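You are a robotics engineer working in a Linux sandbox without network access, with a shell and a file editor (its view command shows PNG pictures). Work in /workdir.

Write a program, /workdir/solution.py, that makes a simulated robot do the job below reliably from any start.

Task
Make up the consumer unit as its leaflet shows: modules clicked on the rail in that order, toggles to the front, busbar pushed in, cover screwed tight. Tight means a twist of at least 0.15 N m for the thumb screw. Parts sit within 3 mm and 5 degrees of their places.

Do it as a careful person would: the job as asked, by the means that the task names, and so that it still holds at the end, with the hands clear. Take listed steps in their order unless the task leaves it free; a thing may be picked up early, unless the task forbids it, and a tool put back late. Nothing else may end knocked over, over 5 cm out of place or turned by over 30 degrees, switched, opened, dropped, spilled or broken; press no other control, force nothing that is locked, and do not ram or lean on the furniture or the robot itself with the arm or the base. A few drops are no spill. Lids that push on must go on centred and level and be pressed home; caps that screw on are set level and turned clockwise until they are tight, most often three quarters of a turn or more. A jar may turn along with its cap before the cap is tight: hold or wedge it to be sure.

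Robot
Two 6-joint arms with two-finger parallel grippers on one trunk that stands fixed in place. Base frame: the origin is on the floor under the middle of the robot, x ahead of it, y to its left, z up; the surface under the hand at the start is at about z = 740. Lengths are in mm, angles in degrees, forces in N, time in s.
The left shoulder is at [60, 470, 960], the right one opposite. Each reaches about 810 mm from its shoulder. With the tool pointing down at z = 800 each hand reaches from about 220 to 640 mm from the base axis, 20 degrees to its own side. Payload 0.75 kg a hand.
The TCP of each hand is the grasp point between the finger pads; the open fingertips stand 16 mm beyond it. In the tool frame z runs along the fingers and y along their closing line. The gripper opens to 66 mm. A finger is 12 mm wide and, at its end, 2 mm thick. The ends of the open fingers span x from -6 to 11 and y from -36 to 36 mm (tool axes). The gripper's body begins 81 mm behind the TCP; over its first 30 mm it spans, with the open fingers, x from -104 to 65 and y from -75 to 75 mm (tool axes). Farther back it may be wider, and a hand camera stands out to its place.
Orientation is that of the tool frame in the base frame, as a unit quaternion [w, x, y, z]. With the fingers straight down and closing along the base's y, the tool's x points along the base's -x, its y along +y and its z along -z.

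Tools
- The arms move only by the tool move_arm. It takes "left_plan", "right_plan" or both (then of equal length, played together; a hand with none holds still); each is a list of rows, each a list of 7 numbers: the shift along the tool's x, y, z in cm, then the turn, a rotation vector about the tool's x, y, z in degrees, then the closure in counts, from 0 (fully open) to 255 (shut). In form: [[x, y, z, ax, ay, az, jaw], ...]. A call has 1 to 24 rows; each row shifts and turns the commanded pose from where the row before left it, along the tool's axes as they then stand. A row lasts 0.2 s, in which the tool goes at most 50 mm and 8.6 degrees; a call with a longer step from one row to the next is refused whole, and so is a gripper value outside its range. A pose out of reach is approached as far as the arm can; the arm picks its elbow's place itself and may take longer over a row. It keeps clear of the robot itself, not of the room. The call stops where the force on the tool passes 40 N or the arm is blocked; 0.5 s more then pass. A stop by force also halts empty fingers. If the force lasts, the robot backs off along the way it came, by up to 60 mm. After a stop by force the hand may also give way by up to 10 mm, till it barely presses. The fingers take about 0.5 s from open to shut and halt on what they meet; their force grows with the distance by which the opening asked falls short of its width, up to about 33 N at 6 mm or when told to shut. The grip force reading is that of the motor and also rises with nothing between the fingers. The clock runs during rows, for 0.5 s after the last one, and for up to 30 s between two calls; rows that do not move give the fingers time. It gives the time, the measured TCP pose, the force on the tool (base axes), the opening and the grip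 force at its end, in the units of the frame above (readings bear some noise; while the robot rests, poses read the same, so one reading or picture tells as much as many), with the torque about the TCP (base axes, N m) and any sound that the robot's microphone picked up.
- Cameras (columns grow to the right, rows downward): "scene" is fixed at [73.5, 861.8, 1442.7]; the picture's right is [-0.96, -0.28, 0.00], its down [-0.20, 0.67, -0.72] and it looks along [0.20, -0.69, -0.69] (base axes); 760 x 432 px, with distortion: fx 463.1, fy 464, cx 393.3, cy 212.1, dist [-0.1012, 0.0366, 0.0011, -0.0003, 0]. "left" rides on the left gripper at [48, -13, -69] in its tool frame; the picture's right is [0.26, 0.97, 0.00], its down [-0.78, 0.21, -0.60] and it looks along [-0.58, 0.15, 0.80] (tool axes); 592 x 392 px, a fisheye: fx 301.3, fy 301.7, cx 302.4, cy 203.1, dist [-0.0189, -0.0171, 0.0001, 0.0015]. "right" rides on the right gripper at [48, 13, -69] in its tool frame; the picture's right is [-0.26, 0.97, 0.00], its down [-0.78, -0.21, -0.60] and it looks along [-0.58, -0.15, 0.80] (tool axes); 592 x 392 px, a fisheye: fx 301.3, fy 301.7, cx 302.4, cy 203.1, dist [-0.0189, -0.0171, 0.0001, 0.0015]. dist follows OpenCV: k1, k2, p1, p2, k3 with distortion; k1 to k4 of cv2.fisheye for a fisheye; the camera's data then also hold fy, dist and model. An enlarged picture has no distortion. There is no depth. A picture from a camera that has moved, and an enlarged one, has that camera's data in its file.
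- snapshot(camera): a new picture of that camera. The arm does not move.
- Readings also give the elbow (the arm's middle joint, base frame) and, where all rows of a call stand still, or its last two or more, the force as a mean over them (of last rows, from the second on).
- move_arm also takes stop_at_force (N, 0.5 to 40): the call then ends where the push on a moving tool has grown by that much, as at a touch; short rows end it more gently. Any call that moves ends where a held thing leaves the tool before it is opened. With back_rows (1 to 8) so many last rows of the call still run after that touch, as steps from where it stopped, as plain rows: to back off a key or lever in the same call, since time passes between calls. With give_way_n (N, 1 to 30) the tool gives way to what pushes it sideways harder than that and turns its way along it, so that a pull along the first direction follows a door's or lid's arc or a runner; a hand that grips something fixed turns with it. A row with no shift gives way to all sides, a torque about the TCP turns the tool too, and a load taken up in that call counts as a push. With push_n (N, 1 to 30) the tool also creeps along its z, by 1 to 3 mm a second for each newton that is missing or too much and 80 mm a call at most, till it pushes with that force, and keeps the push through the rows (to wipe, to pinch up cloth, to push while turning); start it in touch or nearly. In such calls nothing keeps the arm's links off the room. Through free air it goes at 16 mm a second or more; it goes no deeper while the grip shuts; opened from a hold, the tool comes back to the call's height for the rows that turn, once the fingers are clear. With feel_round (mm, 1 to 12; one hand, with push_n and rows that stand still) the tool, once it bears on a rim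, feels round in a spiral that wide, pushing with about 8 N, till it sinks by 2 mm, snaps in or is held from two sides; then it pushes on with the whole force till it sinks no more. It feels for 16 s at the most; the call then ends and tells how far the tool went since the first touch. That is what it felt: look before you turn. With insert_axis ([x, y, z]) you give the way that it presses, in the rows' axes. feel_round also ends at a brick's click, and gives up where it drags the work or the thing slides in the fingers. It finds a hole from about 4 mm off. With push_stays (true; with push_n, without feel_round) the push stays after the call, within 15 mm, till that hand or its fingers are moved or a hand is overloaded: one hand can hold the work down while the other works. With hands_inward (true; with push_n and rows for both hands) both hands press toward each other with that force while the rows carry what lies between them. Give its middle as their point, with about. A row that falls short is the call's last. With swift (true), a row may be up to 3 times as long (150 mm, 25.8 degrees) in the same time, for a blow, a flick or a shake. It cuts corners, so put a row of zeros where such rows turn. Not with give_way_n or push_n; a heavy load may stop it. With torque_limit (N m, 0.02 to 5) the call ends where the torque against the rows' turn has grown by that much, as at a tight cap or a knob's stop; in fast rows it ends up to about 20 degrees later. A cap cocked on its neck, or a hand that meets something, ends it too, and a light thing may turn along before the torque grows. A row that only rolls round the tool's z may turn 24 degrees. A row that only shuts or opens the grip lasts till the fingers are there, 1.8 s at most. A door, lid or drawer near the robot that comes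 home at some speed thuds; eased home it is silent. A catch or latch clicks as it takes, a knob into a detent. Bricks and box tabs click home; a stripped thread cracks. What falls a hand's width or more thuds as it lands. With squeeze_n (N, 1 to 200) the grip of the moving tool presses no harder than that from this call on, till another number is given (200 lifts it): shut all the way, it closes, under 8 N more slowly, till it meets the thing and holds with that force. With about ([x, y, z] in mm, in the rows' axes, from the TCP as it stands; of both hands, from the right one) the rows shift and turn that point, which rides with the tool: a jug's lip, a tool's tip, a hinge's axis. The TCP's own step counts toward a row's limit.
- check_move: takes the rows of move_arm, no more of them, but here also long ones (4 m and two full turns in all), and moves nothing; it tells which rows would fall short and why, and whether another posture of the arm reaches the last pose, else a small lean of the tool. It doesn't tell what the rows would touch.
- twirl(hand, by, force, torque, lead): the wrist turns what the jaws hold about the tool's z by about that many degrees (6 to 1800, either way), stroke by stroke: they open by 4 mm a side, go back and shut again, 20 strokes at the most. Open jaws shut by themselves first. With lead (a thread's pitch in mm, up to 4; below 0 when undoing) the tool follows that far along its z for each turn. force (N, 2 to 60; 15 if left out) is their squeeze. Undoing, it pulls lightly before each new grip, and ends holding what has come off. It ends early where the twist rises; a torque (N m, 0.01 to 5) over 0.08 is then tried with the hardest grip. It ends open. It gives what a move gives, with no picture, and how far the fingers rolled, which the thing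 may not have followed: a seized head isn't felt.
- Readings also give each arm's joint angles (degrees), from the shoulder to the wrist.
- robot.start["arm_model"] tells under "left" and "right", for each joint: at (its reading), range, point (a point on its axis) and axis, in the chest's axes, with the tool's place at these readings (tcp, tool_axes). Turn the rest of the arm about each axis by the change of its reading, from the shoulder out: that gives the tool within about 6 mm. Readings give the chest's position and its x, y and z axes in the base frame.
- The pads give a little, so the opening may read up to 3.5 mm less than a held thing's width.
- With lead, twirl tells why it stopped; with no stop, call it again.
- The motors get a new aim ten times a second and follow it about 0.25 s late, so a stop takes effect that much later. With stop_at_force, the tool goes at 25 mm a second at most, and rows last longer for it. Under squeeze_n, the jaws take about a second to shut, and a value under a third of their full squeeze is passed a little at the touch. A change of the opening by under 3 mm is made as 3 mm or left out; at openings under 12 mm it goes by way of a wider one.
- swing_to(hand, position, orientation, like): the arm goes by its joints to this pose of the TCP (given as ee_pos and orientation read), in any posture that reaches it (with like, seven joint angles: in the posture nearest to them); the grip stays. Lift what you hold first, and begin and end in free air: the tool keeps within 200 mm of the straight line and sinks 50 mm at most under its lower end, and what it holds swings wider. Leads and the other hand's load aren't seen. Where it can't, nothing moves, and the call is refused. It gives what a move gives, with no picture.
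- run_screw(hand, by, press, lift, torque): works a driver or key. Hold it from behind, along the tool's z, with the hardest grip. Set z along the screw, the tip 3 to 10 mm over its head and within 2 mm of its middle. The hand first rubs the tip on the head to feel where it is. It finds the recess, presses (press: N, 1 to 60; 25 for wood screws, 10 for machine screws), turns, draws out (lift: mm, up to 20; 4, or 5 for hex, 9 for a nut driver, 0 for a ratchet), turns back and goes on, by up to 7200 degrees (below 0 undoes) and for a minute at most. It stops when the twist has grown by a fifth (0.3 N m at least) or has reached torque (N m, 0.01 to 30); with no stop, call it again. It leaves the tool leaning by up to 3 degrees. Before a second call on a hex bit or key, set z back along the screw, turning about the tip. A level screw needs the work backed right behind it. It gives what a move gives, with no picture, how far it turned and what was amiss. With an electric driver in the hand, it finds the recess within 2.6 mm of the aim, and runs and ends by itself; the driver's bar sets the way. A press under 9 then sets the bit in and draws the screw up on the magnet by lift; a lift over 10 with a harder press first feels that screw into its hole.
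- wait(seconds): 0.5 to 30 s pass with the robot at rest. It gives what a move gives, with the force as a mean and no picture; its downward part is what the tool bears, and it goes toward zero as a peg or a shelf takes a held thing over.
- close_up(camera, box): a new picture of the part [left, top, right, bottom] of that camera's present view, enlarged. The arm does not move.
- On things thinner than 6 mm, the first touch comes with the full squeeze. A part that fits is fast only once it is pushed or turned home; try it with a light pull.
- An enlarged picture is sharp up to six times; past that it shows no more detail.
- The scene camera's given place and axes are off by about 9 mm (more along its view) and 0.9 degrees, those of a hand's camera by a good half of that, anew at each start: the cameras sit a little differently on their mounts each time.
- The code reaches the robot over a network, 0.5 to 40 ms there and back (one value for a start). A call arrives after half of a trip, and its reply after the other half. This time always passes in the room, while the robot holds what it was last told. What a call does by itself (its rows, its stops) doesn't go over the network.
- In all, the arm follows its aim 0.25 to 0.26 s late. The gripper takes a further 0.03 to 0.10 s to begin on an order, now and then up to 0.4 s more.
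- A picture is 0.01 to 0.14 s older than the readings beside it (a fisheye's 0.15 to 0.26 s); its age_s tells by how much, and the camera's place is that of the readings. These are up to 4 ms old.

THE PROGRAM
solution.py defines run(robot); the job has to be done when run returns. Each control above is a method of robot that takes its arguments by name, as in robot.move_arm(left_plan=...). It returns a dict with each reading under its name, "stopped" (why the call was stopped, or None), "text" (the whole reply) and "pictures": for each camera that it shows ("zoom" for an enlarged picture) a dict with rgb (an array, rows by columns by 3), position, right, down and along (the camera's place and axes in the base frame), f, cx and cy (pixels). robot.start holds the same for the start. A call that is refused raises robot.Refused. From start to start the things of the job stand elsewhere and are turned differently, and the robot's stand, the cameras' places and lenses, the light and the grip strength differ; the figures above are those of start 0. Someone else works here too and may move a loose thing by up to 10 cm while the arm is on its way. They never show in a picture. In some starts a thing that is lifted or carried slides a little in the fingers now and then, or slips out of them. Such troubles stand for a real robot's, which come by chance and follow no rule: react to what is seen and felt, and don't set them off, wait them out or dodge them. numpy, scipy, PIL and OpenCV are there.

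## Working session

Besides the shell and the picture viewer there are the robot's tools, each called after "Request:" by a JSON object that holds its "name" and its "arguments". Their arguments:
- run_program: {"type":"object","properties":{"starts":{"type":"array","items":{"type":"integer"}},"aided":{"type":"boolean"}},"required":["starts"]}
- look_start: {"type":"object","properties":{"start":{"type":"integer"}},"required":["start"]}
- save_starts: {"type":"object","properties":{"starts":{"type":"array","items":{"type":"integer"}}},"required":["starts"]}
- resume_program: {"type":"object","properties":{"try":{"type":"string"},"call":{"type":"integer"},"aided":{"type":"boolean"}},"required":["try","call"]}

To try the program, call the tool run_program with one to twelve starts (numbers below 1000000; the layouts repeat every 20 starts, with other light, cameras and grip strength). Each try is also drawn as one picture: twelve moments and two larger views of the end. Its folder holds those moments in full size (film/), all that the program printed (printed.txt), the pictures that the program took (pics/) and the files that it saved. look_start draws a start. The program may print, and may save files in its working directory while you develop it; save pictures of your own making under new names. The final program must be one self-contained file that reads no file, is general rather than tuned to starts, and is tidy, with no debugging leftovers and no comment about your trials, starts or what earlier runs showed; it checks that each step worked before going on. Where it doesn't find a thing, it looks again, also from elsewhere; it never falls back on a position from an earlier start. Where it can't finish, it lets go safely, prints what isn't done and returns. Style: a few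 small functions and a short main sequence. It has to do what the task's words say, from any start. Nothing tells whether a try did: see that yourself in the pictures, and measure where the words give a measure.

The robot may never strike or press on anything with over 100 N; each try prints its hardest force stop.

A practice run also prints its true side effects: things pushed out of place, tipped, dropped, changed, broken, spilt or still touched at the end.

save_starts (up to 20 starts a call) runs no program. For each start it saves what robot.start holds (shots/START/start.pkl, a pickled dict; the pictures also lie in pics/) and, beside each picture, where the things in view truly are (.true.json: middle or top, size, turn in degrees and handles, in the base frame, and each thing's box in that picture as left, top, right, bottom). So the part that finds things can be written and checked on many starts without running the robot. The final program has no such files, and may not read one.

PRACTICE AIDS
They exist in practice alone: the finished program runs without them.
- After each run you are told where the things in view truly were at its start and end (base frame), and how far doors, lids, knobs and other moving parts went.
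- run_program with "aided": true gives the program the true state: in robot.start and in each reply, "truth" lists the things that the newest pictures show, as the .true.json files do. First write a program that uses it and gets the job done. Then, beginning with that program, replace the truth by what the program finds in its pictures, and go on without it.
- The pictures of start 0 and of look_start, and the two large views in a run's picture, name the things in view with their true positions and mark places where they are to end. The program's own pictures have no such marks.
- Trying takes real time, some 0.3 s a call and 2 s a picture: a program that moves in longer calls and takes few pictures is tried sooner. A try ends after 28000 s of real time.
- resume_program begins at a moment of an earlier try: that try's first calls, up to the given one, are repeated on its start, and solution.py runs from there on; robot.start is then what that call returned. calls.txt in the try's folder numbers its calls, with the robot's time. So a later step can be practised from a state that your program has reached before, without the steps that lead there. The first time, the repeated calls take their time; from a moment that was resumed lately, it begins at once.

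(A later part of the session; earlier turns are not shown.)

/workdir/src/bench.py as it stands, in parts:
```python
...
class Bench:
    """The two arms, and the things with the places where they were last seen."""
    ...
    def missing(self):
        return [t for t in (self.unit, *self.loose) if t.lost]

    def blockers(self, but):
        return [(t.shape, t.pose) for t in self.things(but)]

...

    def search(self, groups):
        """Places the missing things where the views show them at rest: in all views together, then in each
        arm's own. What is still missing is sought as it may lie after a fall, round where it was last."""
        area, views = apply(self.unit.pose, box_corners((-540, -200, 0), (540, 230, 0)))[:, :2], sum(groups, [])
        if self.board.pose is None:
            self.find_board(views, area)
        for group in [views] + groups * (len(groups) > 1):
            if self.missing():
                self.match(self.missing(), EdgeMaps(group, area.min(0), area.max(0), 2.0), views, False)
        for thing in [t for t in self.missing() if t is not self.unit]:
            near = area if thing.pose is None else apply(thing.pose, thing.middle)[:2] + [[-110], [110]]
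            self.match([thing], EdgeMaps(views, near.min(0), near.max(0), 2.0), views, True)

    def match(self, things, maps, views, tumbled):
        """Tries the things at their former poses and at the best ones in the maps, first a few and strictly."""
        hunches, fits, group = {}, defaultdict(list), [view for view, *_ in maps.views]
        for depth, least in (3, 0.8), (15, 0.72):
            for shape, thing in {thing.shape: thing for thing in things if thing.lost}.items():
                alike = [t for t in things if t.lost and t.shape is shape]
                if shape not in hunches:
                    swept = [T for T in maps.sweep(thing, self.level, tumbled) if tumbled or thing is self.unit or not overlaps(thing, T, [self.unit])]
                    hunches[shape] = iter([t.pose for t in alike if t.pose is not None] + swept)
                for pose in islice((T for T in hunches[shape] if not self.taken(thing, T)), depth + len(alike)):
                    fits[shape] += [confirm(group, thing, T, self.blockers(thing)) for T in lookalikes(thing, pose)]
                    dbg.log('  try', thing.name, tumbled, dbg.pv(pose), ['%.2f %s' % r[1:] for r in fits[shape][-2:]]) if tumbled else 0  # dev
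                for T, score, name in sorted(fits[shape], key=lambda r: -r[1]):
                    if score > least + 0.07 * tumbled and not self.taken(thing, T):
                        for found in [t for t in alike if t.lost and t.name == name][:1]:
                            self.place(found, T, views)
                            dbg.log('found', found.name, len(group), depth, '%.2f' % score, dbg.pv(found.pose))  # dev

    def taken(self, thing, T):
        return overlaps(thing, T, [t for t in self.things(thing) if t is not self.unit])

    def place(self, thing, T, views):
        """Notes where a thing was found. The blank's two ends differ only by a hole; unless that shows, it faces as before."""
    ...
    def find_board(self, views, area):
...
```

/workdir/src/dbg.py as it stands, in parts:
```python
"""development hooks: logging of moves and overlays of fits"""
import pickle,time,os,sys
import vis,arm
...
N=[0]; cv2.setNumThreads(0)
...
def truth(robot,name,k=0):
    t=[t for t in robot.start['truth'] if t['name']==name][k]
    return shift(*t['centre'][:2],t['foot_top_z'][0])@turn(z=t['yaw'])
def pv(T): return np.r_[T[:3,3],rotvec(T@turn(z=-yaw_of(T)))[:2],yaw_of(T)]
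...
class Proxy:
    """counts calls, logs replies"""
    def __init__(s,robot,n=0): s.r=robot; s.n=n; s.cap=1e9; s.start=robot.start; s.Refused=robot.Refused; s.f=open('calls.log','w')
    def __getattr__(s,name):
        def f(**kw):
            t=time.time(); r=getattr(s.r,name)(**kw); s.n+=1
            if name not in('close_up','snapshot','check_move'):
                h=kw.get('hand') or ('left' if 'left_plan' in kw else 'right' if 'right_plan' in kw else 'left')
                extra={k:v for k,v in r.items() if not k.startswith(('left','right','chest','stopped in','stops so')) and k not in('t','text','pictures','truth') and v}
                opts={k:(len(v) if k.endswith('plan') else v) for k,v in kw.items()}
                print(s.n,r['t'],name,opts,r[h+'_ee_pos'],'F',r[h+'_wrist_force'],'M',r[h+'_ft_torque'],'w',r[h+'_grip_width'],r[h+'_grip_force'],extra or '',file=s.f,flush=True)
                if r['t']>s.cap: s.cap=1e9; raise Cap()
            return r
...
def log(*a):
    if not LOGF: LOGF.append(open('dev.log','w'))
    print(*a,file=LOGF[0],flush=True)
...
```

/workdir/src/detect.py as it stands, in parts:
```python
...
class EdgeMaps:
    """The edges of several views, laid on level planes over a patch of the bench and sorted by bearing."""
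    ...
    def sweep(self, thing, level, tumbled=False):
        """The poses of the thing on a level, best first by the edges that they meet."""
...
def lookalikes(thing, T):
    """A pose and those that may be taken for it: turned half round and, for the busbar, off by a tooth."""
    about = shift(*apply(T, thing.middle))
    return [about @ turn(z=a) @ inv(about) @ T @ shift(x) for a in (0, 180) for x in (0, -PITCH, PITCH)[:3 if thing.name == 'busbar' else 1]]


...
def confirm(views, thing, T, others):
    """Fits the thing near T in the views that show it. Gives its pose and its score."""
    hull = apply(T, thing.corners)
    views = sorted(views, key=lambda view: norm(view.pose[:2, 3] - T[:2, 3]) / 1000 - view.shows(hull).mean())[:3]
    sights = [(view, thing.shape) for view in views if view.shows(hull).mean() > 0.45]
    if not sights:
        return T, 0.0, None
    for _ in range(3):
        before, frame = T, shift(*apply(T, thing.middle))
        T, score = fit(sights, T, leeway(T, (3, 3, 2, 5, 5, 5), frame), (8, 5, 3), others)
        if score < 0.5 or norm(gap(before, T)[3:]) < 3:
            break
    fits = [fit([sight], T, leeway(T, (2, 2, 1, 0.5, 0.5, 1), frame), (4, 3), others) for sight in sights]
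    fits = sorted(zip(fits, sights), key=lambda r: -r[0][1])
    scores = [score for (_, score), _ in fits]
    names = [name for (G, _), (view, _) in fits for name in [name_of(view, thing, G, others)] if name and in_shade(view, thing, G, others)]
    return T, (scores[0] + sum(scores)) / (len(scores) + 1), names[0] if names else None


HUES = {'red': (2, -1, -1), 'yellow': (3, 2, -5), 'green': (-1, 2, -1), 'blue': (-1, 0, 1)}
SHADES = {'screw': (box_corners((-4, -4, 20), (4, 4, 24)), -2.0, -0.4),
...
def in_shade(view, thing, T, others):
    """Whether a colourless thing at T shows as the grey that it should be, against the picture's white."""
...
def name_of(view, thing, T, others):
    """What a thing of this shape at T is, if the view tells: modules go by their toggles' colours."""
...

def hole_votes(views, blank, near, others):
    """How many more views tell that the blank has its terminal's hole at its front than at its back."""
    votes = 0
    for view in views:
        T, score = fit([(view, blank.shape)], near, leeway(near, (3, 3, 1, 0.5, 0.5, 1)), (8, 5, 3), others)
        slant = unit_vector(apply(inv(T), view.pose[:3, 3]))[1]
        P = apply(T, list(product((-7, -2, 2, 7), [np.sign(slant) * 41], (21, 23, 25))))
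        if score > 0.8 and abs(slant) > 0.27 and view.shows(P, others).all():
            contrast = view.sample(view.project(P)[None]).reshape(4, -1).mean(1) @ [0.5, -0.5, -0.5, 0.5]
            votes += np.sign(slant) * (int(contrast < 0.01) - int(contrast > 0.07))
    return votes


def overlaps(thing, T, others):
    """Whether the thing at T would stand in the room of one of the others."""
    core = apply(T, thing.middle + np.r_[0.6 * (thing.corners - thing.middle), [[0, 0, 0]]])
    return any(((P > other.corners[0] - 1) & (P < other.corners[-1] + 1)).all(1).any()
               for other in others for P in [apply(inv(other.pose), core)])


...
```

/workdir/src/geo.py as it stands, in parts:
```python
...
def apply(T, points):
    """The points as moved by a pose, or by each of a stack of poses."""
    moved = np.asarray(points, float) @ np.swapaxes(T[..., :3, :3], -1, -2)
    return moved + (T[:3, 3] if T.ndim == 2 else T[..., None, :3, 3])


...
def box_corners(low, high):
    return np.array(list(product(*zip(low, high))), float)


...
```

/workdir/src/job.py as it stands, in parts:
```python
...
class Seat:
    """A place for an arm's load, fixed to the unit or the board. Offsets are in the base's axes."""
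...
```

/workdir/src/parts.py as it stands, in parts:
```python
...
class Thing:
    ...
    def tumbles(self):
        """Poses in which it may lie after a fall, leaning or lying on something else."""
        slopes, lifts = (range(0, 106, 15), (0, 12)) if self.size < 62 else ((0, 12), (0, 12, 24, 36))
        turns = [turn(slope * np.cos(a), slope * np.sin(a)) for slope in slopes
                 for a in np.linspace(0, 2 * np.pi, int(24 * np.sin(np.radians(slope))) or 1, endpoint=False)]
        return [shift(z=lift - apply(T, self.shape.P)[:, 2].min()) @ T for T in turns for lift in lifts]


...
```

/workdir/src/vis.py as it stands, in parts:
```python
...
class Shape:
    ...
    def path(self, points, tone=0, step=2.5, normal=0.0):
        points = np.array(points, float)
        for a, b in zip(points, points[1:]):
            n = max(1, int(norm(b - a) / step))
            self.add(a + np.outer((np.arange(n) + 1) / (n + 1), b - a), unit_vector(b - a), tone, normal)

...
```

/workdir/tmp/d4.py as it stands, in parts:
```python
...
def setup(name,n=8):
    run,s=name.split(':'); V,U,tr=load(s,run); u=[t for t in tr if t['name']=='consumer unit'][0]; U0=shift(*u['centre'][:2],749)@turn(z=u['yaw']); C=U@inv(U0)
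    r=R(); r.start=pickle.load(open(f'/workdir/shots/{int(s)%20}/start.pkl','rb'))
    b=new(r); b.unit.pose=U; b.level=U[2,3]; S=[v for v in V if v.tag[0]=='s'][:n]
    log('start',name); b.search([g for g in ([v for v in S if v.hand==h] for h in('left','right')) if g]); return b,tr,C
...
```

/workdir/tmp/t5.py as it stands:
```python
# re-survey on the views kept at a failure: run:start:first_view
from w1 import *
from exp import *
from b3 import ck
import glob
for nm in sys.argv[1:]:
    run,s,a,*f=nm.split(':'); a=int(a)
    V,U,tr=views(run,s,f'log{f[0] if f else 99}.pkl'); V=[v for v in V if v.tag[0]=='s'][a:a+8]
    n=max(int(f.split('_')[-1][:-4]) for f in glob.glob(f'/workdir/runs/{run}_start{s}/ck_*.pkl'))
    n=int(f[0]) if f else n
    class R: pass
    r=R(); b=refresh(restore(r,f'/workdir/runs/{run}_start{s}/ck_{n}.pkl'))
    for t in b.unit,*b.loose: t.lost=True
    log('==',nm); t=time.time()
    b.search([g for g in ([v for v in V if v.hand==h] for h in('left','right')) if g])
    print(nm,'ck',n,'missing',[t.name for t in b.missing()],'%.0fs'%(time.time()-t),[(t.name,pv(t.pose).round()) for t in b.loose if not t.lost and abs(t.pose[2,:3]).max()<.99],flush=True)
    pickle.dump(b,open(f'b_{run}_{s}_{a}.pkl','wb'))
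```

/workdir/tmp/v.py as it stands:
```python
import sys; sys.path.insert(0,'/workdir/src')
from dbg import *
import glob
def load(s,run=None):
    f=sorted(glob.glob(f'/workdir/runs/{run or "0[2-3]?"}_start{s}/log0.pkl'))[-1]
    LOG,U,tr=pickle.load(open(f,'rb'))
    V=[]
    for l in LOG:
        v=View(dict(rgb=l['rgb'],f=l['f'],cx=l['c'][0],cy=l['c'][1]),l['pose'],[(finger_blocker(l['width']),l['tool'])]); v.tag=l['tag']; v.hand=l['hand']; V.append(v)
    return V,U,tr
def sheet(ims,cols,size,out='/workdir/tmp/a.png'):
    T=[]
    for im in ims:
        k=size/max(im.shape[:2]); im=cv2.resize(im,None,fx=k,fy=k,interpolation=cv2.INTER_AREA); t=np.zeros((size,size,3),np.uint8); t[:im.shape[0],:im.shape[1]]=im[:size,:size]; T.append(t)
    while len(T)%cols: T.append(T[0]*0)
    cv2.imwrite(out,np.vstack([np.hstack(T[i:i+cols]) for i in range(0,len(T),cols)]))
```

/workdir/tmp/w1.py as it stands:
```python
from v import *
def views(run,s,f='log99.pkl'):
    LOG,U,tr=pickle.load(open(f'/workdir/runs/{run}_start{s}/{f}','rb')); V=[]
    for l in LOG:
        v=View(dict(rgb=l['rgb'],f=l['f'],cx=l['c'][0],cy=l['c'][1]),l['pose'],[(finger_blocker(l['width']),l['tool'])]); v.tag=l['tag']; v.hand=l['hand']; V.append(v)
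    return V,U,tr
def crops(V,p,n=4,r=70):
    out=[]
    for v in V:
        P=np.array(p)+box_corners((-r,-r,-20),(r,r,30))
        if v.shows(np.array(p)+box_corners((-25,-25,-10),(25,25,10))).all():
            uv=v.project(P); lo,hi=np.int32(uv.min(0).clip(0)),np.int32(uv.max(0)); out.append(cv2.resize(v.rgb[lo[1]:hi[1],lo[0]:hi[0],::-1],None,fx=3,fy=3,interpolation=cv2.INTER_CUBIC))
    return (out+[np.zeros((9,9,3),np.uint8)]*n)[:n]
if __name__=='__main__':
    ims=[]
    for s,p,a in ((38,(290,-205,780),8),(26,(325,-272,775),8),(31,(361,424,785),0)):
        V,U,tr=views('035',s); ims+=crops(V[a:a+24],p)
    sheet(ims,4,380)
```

```bash
cd /workdir; python3 - <<'EOF'
p='src/bench.py'; s=open(p).read()
old=s[s.index('    def search(self, groups):'):s.index('    def taken(')]
s=s.replace(old,'''    def search(self, groups):
        """Places the missing things where the views show them at rest: in all views together, then in each arm's own.
        What is still missing is sought as it may lie after a fall, round where it was. Doubtful fits come last."""
        area, views, fits = apply(self.unit.pose, box_corners((-540, -200, 0), (540, 230, 0)))[:, :2], sum(groups, []), []
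        if self.board.pose is None:
            self.find_board(views, area)
        for group in [views] + groups * (len(groups) > 1):
            if self.missing():
                self.match(self.missing(), EdgeMaps(group, area.min(0), area.max(0), 2.0), False, fits, views)
        for thing in [t for t in self.missing() if t is not self.unit]:
            near = area if thing.pose is None else apply(thing.pose, thing.middle)[:2] + [[-110], [110]]
            self.match([thing], EdgeMaps(views, near.min(0), near.max(0), 2.0), True, fits, views)
        self.accept(fits, 0.72, views)

    def match(self, things, maps, tumbled, fits, views):
        """Adds fits of the things at their former poses and at the maps' best ones, first a few; accepts the good ones."""
        hunches, group = {}, [view for view, *_ in maps.views]
        for depth in 3, 15:
            for shape, thing in {thing.shape: thing for thing in things if thing.lost}.items():
                alike = [t for t in things if t.lost and t.shape is shape]
                if shape not in hunches:
                    swept = [T for T in maps.sweep(thing, self.level, tumbled) if tumbled or thing is self.unit or not overlaps(thing, T, [self.unit])]
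                    hunches[shape] = iter([t.pose for t in alike if t.pose is not None] + swept)
                for pose in islice((T for T in hunches[shape] if not self.taken(thing, T)), depth + len(alike)):
                    for T, score, name in (confirm(group, thing, T, self.blockers(thing)) for T in lookalikes(thing, pose)):
                        fits.append((score - 0.05 * tumbled, shape, name, T))
                self.accept(fits, 0.8, views)

    def accept(self, fits, least, views):
        for score, shape, name, T in sorted((fit for fit in fits if fit[0] > least), key=lambda fit: -fit[0]):
            for thing in [t for t in self.missing() if t.shape is shape and t.name == name and not self.taken(t, T)][:1]:
                self.place(thing, T, views)
                dbg.log('found', name, least, '%.2f' % score, dbg.pv(thing.pose))  # dev

''')
open(p,'w').write(s)
p='src/dbg.py'; s=open(p).read()
s=s.replace("            if name not in('close_up'","            if name=='close_up' and r.get('truth'): s.truth=r['truth']; print(json.dumps([s.n,N[0],r['truth']]),file=s.g,flush=True)\n            if name not in('close_up'")
s=s.replace("s.f=open('calls.log','w')","s.f=open('calls.log','w'); s.g=open('truth.log','w')").replace("import pickle,time,os,sys","import pickle,time,os,sys,json")
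open(p,'w').write(s)
EOF
cd tmp/b; (time python3 ../t5.py 035:38:8 035:33:0:5) 2>&1 | tail -6 & cd /workdir/tmp/a;  (time python3 ../d4.py 035:33 034:9 035:22 ) 2>&1 | tail -60; wait; python3 -c "
import json;print(json.load(open('/workdir/shots/0/pics/000_left.true.json'))) " | cut -c1-900; ls /workdir/shots/0/pics
```

```text
035:38:8 ck 5 missing [] 42s [('blue', array([ 304., -219.,  753.,  -34.,    0.,  -91.]))]
035:33:0:5 ck 5 missing [] 27s [('blue', array([ 271.,  -74.,  776.,   -3., -144.,   89.]))]

real	1m11.692s
user	1m9.695s
sys	0m1.161s
035:33 17s ['red/red main switch d3 dz1 yaw-2 up[ 0.98 -0.03  0.2 ] tilt79', 'worst 3 board [ 0.4 -0.5 -0.1]']
034:9 91s ['red:MISSING', 'worst 14 board [0.3 2.6 0.1]']
035:22 98s ['worst 8 board [1.5 4.2 0.3]']

real	3m26.199s
user	3m22.175s
sys	0m2.301s
{'time_s': 0.0, 'things': [{'name': 'consumer unit', 'centre': [303.0, 163.0, 779.0], 'size': [250.0, 190.0, 60.0], 'yaw': -91.0, 'tilt': 0, 'foot_top_z': [749.0, 809.0], 'box': [213, -42, 469, 147]}, {'name': 'comb busbar', 'centre': [453.0, 191.0, 756.0], 'size': [130.0, 24.0, 14.0], 'yaw': -91.0, 'tilt': 0, 'foot_top_z': [749.0, 763.0], 'box': [278, 141, 372, 173]}, {'name': 'unit cover', 'centre': [317.0, 448.0, 778.0], 'size': [250.0, 190.0, 58.0], 'yaw': -91.0, 'tilt': 0, 'foot_top_z': [749.0, 806.0], 'box': [403, 13, 590, 194]}, {'name': 'red main switch', 'centre': [406.0, -28.0, 785.0], 'size': [35.0, 82.0, 73.0], 'yaw': -91.0, 'tilt': 0, 'foot_top_z': [749.0, 821.0], 'box': [136, 71, 190, 148]}, {'name': 'black trip switch', 'centre': [270.0, -77.0, 785.0], 'size': [35.0, 82.0, 73.0], 'yaw': -91.0, 'tilt': 0, 'foot_top_z': [749.0, 821.0], 'box': [93, -38, 178, 52]}, {'name': 'b
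000_left.json
000_left.png
000_left.true.json
000_right.json
000_right.png
000_right.true.json
000_scene.json
000_scene.png
000_scene.true.json
```

```bash
cd /workdir/tmp/a; cat dev.log | cut -c1-120 | tail -30; python3 - <<'EOF'
import sys; sys.path.insert(0,'..')
from w1 import *
V,U,tr=views('034',9,'log0.pkl'); V=[v for v in V if v.tag[0]=='s']; print(len(V))
t=[t for t in tr if 'red' in t['name']][0]; print(t)
sheet(crops(V[:8],t['centre'],6)+crops(V[8:],t['centre'],6),4,380)
EOF
```

```text
board [(np.float64(0.59), array([-3.56, 30.42,  0.21])), (np.float64(0.53), array([-57.35,  30.07,   0.1 ])), (np.float6
found unit 0.8 0.96 [396.92 260.05 748.33  -0.     0.   -93.18]
found cover 0.8 0.96 [422.35 544.35 748.33  -0.    -0.   -92.98]
found yellow 0.8 0.90 [ 490.   -134.61  748.33   -0.     -0.    -92.3 ]
found green 0.8 0.81 [357.95 -35.02 748.33   0.    -0.   -92.57]
found blank 0.8 0.87 [491.95 -89.15 748.33  -0.     0.   -92.41]
found busbar 0.8 0.97 [524.21 290.56 748.33  -0.     0.   -83.37]
found screw 0.8 0.94 [536.8  178.1  750.33   0.    -0.   -36.62]
found screw 0.8 0.93 [534.22 124.65 750.33   0.     0.   -12.48]
found black 0.8 0.86 [509.06  63.3  748.33  -0.    -0.   -93.16]
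found blue 0.8 0.89 [346.72 -88.75 748.33  -0.     0.   -93.26]
found blue 0.8 0.85 [485.78 -46.45 748.33  -0.    -0.   -92.36]
found yellow 0.8 0.83 [356.39  81.44 748.33   0.    -0.   -92.71]
found green 0.8 0.82 [487.92   5.12 748.33   0.    -0.   -93.05]
start 035:22
board [(np.float64(0.58), array([-3.72, 31.6 ,  0.33])), (np.float64(0.48), array([-94.7 ,  31.77,   0.41])), (np.float6
found unit 0.8 0.93 [334.79 176.07 747.56   0.    -0.   -90.  ]
found cover 0.8 0.94 [344.99 460.76 747.56   0.     0.   -89.84]
found black 0.8 0.83 [309.06 -60.7  747.56  -0.    -0.   -89.99]
found green 0.8 0.82 [442.81 -69.75 747.56  -0.    -0.   -90.09]
found blue 0.8 0.81 [ 309.16 -170.14  747.56    0.     -0.    -89.97]
found blank 0.8 0.88 [ 442.91 -169.82  747.56    0.     -0.    -89.54]
found busbar 0.8 0.95 [479.29 207.38 747.56  -0.     0.   -89.87]
found screw 0.8 0.92 [479.55 103.36 749.56   0.     0.     9.34]
found screw 0.8 0.91 [ 480.6    51.02  749.56    0.     -0.   -125.11]
found red 0.8 0.80 [440.55 -13.11 747.56  -0.     0.   -89.96]
found yellow 0.8 0.82 [ 440.51 -216.18  747.56   -0.     -0.    -88.86]
found blue 0.8 0.82 [ 440.66 -122.19  747.56    0.     -0.    -89.  ]
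found yellow 0.72 0.79 [308.9   -0.67 747.56  -0.    -0.   -90.02]
found green 0.72 0.78 [ 309.24 -120.37  747.56   -0.     -0.    -89.83]
8
{'name': 'red main switch', 'centre': [569.0, -60.0, 766.0], 'size': [35.0, 82.0, 73.0], 'yaw': -2.0, 'tilt': 75, 'foot_top_z': [740.0, 793.0]}
```

View /workdir/tmp/a.png

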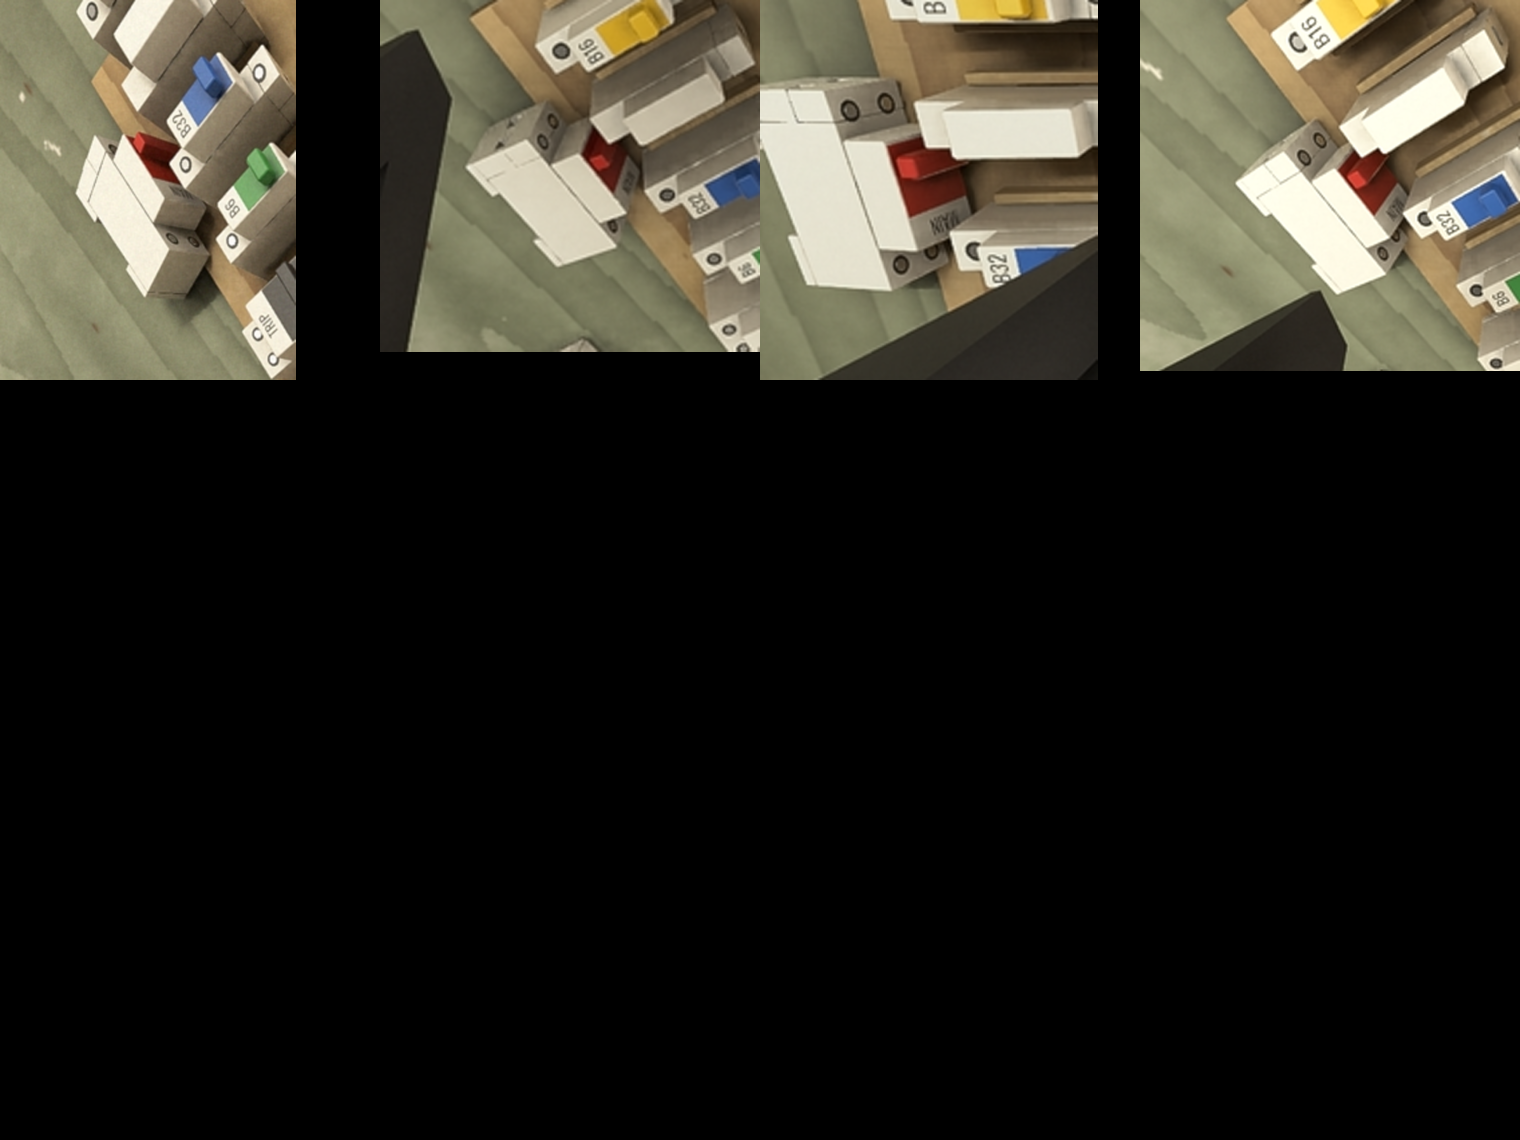

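```bash
cd /workdir/tmp/a; cat > ../t6.py <<'EOF'
from d4 import *
A=Bench.accept; ALL=[]
def acc(s,fits,least,views):
    ALL[:]=[fits,views]; A(s,fits,least,views)
Bench.accept=acc
b,tr,C=setup(sys.argv[1]); t=[t for t in tr if sys.argv[2] in t['name']][0]; c=apply(C,t['centre']); th=[x for x in b.loose if x.name==sys.argv[2]][0]
for score,shape,name,T in ALL[0]:
    if shape is th.shape and norm(apply(T,th.middle)-c)<40: print('%.2f'%score,name,(apply(T,th.middle)-c).round(),T[2,:3].round(2),T[:3,1].round(2),b.taken(th,T))
pickle.dump((b,ALL,c),open('t6.pkl','wb'))
EOF
python3 ../t6.py 034:9 red
```

```text
0.83 blue [11.  8. -3.] [-0.97  0.    0.25] [-0.03 -1.    0.  ] False
0.51 blank [13.  6. -0.] [-0.99  0.1  -0.02] [0.08 0.99 0.1 ] False
0.67 blank [35.  6. -3.] [ 0.98 -0.08 -0.16] [ 0.02 -1.   -0.08] False
0.38 blank [32.  5. -0.] [0.99 0.08 0.09] [-0.05  1.    0.08] False
0.53 blank [-20. -14.   1.] [-1.    0.02 -0.04] [0.07 1.   0.02] False
0.38 None [-23. -12.   1.] [-1.    0.    0.07] [-0.01 -1.    0.  ] False
0.54 blank [-17.  35.  -2.] [ 1.   -0.02 -0.06] [ 0.01 -1.   -0.02] False
0.63 None [-22.  32.  -1.] [ 1.    0.07 -0.01] [0.12 0.99 0.07] False
```

```bash
cd /workdir; python3 - <<'EOF'
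p='src/bench.py'; s=open(p).read()
s=s.replace("self.accept(fits, 0.72, views)","self.accept(fits, 0, views)")
s=s.replace("        for depth in 3, 15:\n","        for depth, least in (3, 0.8), (15, 0.72):\n")
old=s[s.index("                    for T, score, name in (confirm("):s.index('    def taken(')]
s=s.replace(old,'''                    for T, score, seen in (confirm(group, thing, T, self.blockers(thing)) for T in lookalikes(thing, pose)):
                        if score > (0.8 if tumbled else 0.72):
                            fits.append((score - 0.08 * (T[2, 2] < 0.99), shape, T, seen))
                self.accept(fits, least, views)

    def accept(self, fits, least, views):
        """Places missing things by the fits that score over the least, best first."""
        for score, shape, T, seen in sorted((fit for fit in fits if fit[0] > least), key=lambda fit: -fit[0]):
            for thing in self.missing():
                if thing.shape is shape and not self.taken(thing, T) and voted_name(seen, thing, self.blockers(thing)) == thing.name:
                    self.place(thing, T, views)
                    dbg.log('found', thing.name, least, '%.2f' % score, dbg.pv(thing.pose))  # dev
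                    break

''')
open(p,'w').write(s)
p='src/detect.py'; s=open(p).read()
s=s.replace('''Gives its pose and its score."""''','''Gives its pose, its score and, best first, each view with its own fit."""''')
s=s.replace("        return T, 0.0, None\n","        return T, 0.0, []\n")
old=s[s.index("    names = [name for (G, _)"):s.index("HUES = {")]
s=s.replace(old,'''    return T, (scores[0] + sum(scores)) / (len(scores) + 1), [(view, G) for (G, _), (view, _) in fits]


''')
s=s.replace('''def hole_votes(''','''def voted_name(seen, thing, others):
    """The name that most of the views give, or else the first of them."""
    names = [name_of(view, thing, T, others) for view, T in seen if in_shade(view, thing, T, others)]
    return max(filter(None, names), key=names.count, default=None)


def hole_votes(''')
open(p,'w').write(s)
p='src/parts.py'; s=open(p).read()
s=s.replace("(range(0, 106, 15), (0, 12)) if","(range(0, 106, 15), (-4, 10)) if")
open(p,'w').write(s)
EOF
cd tmp/b; (time python3 ../d4.py 035:21 035:23 035:26 035:27 035:30 035:31 ) 2>&1 | tail -9 & cd /workdir/tmp/a;  (time python3 ../d4.py 035:33 034:9 035:22 035:34 035:38 ) 2>&1 | tail -60; wait
```

```text
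035:33 16s ['red/red main switch d3 dz1 yaw-2 up[ 0.98 -0.03  0.2 ] tilt79', 'worst 3 board [ 0.4 -0.5 -0.1]']
034:9 25s ['red/red main switch d2 dz2 yaw-5 up[0.97 0.03 0.25] tilt75', 'worst 14 board [0.3 2.6 0.1]']
035:22 15s ['worst 9 board [1.5 4.2 0.3]']
035:34 24s ['screw/thumb screw d0 dz0 yaw59 up[1. 0. 0.] tilt90', 'worst 8 board [0.1 2.1 0.1]']
035:38 11s ['worst 1 board [0.  0.1 0.1]']

real	1m31.917s
user	1m29.678s
sys	0m1.419s
035:23 12s ['worst 6 board [-2.   0.8 -0.5]']
035:26 17s ['red/red main switch d0 dz-0 yaw-27 up[ 1. -0. -0.] tilt90', 'worst 3 board [ 0.6 -0.6 -0.1]']
035:27 21s ['black/black trip switch d9 dz-0 yaw36 up[1. 0. 0.] tilt90', 'worst 9 board [-2.9 -3.3 -0.7]']
035:30 17s ['black/black trip switch d3 dz-0 yaw41 up[ 1. -0. -0.] tilt90', 'worst 3 board [-0.5  1.5  0. ]']
035:31 19s ['worst 8 board [-2.  -2.4 -0.7]']

real	1m41.405s
user	1m38.949s
sys	0m1.871s
```

```bash
cd /workdir; cp -r src old/src_037
cat solution.py
```

```text
import sys; sys.path.insert(0,'/workdir/src')
from exp import *
def run(robot): work(robot,leaf=True)
```

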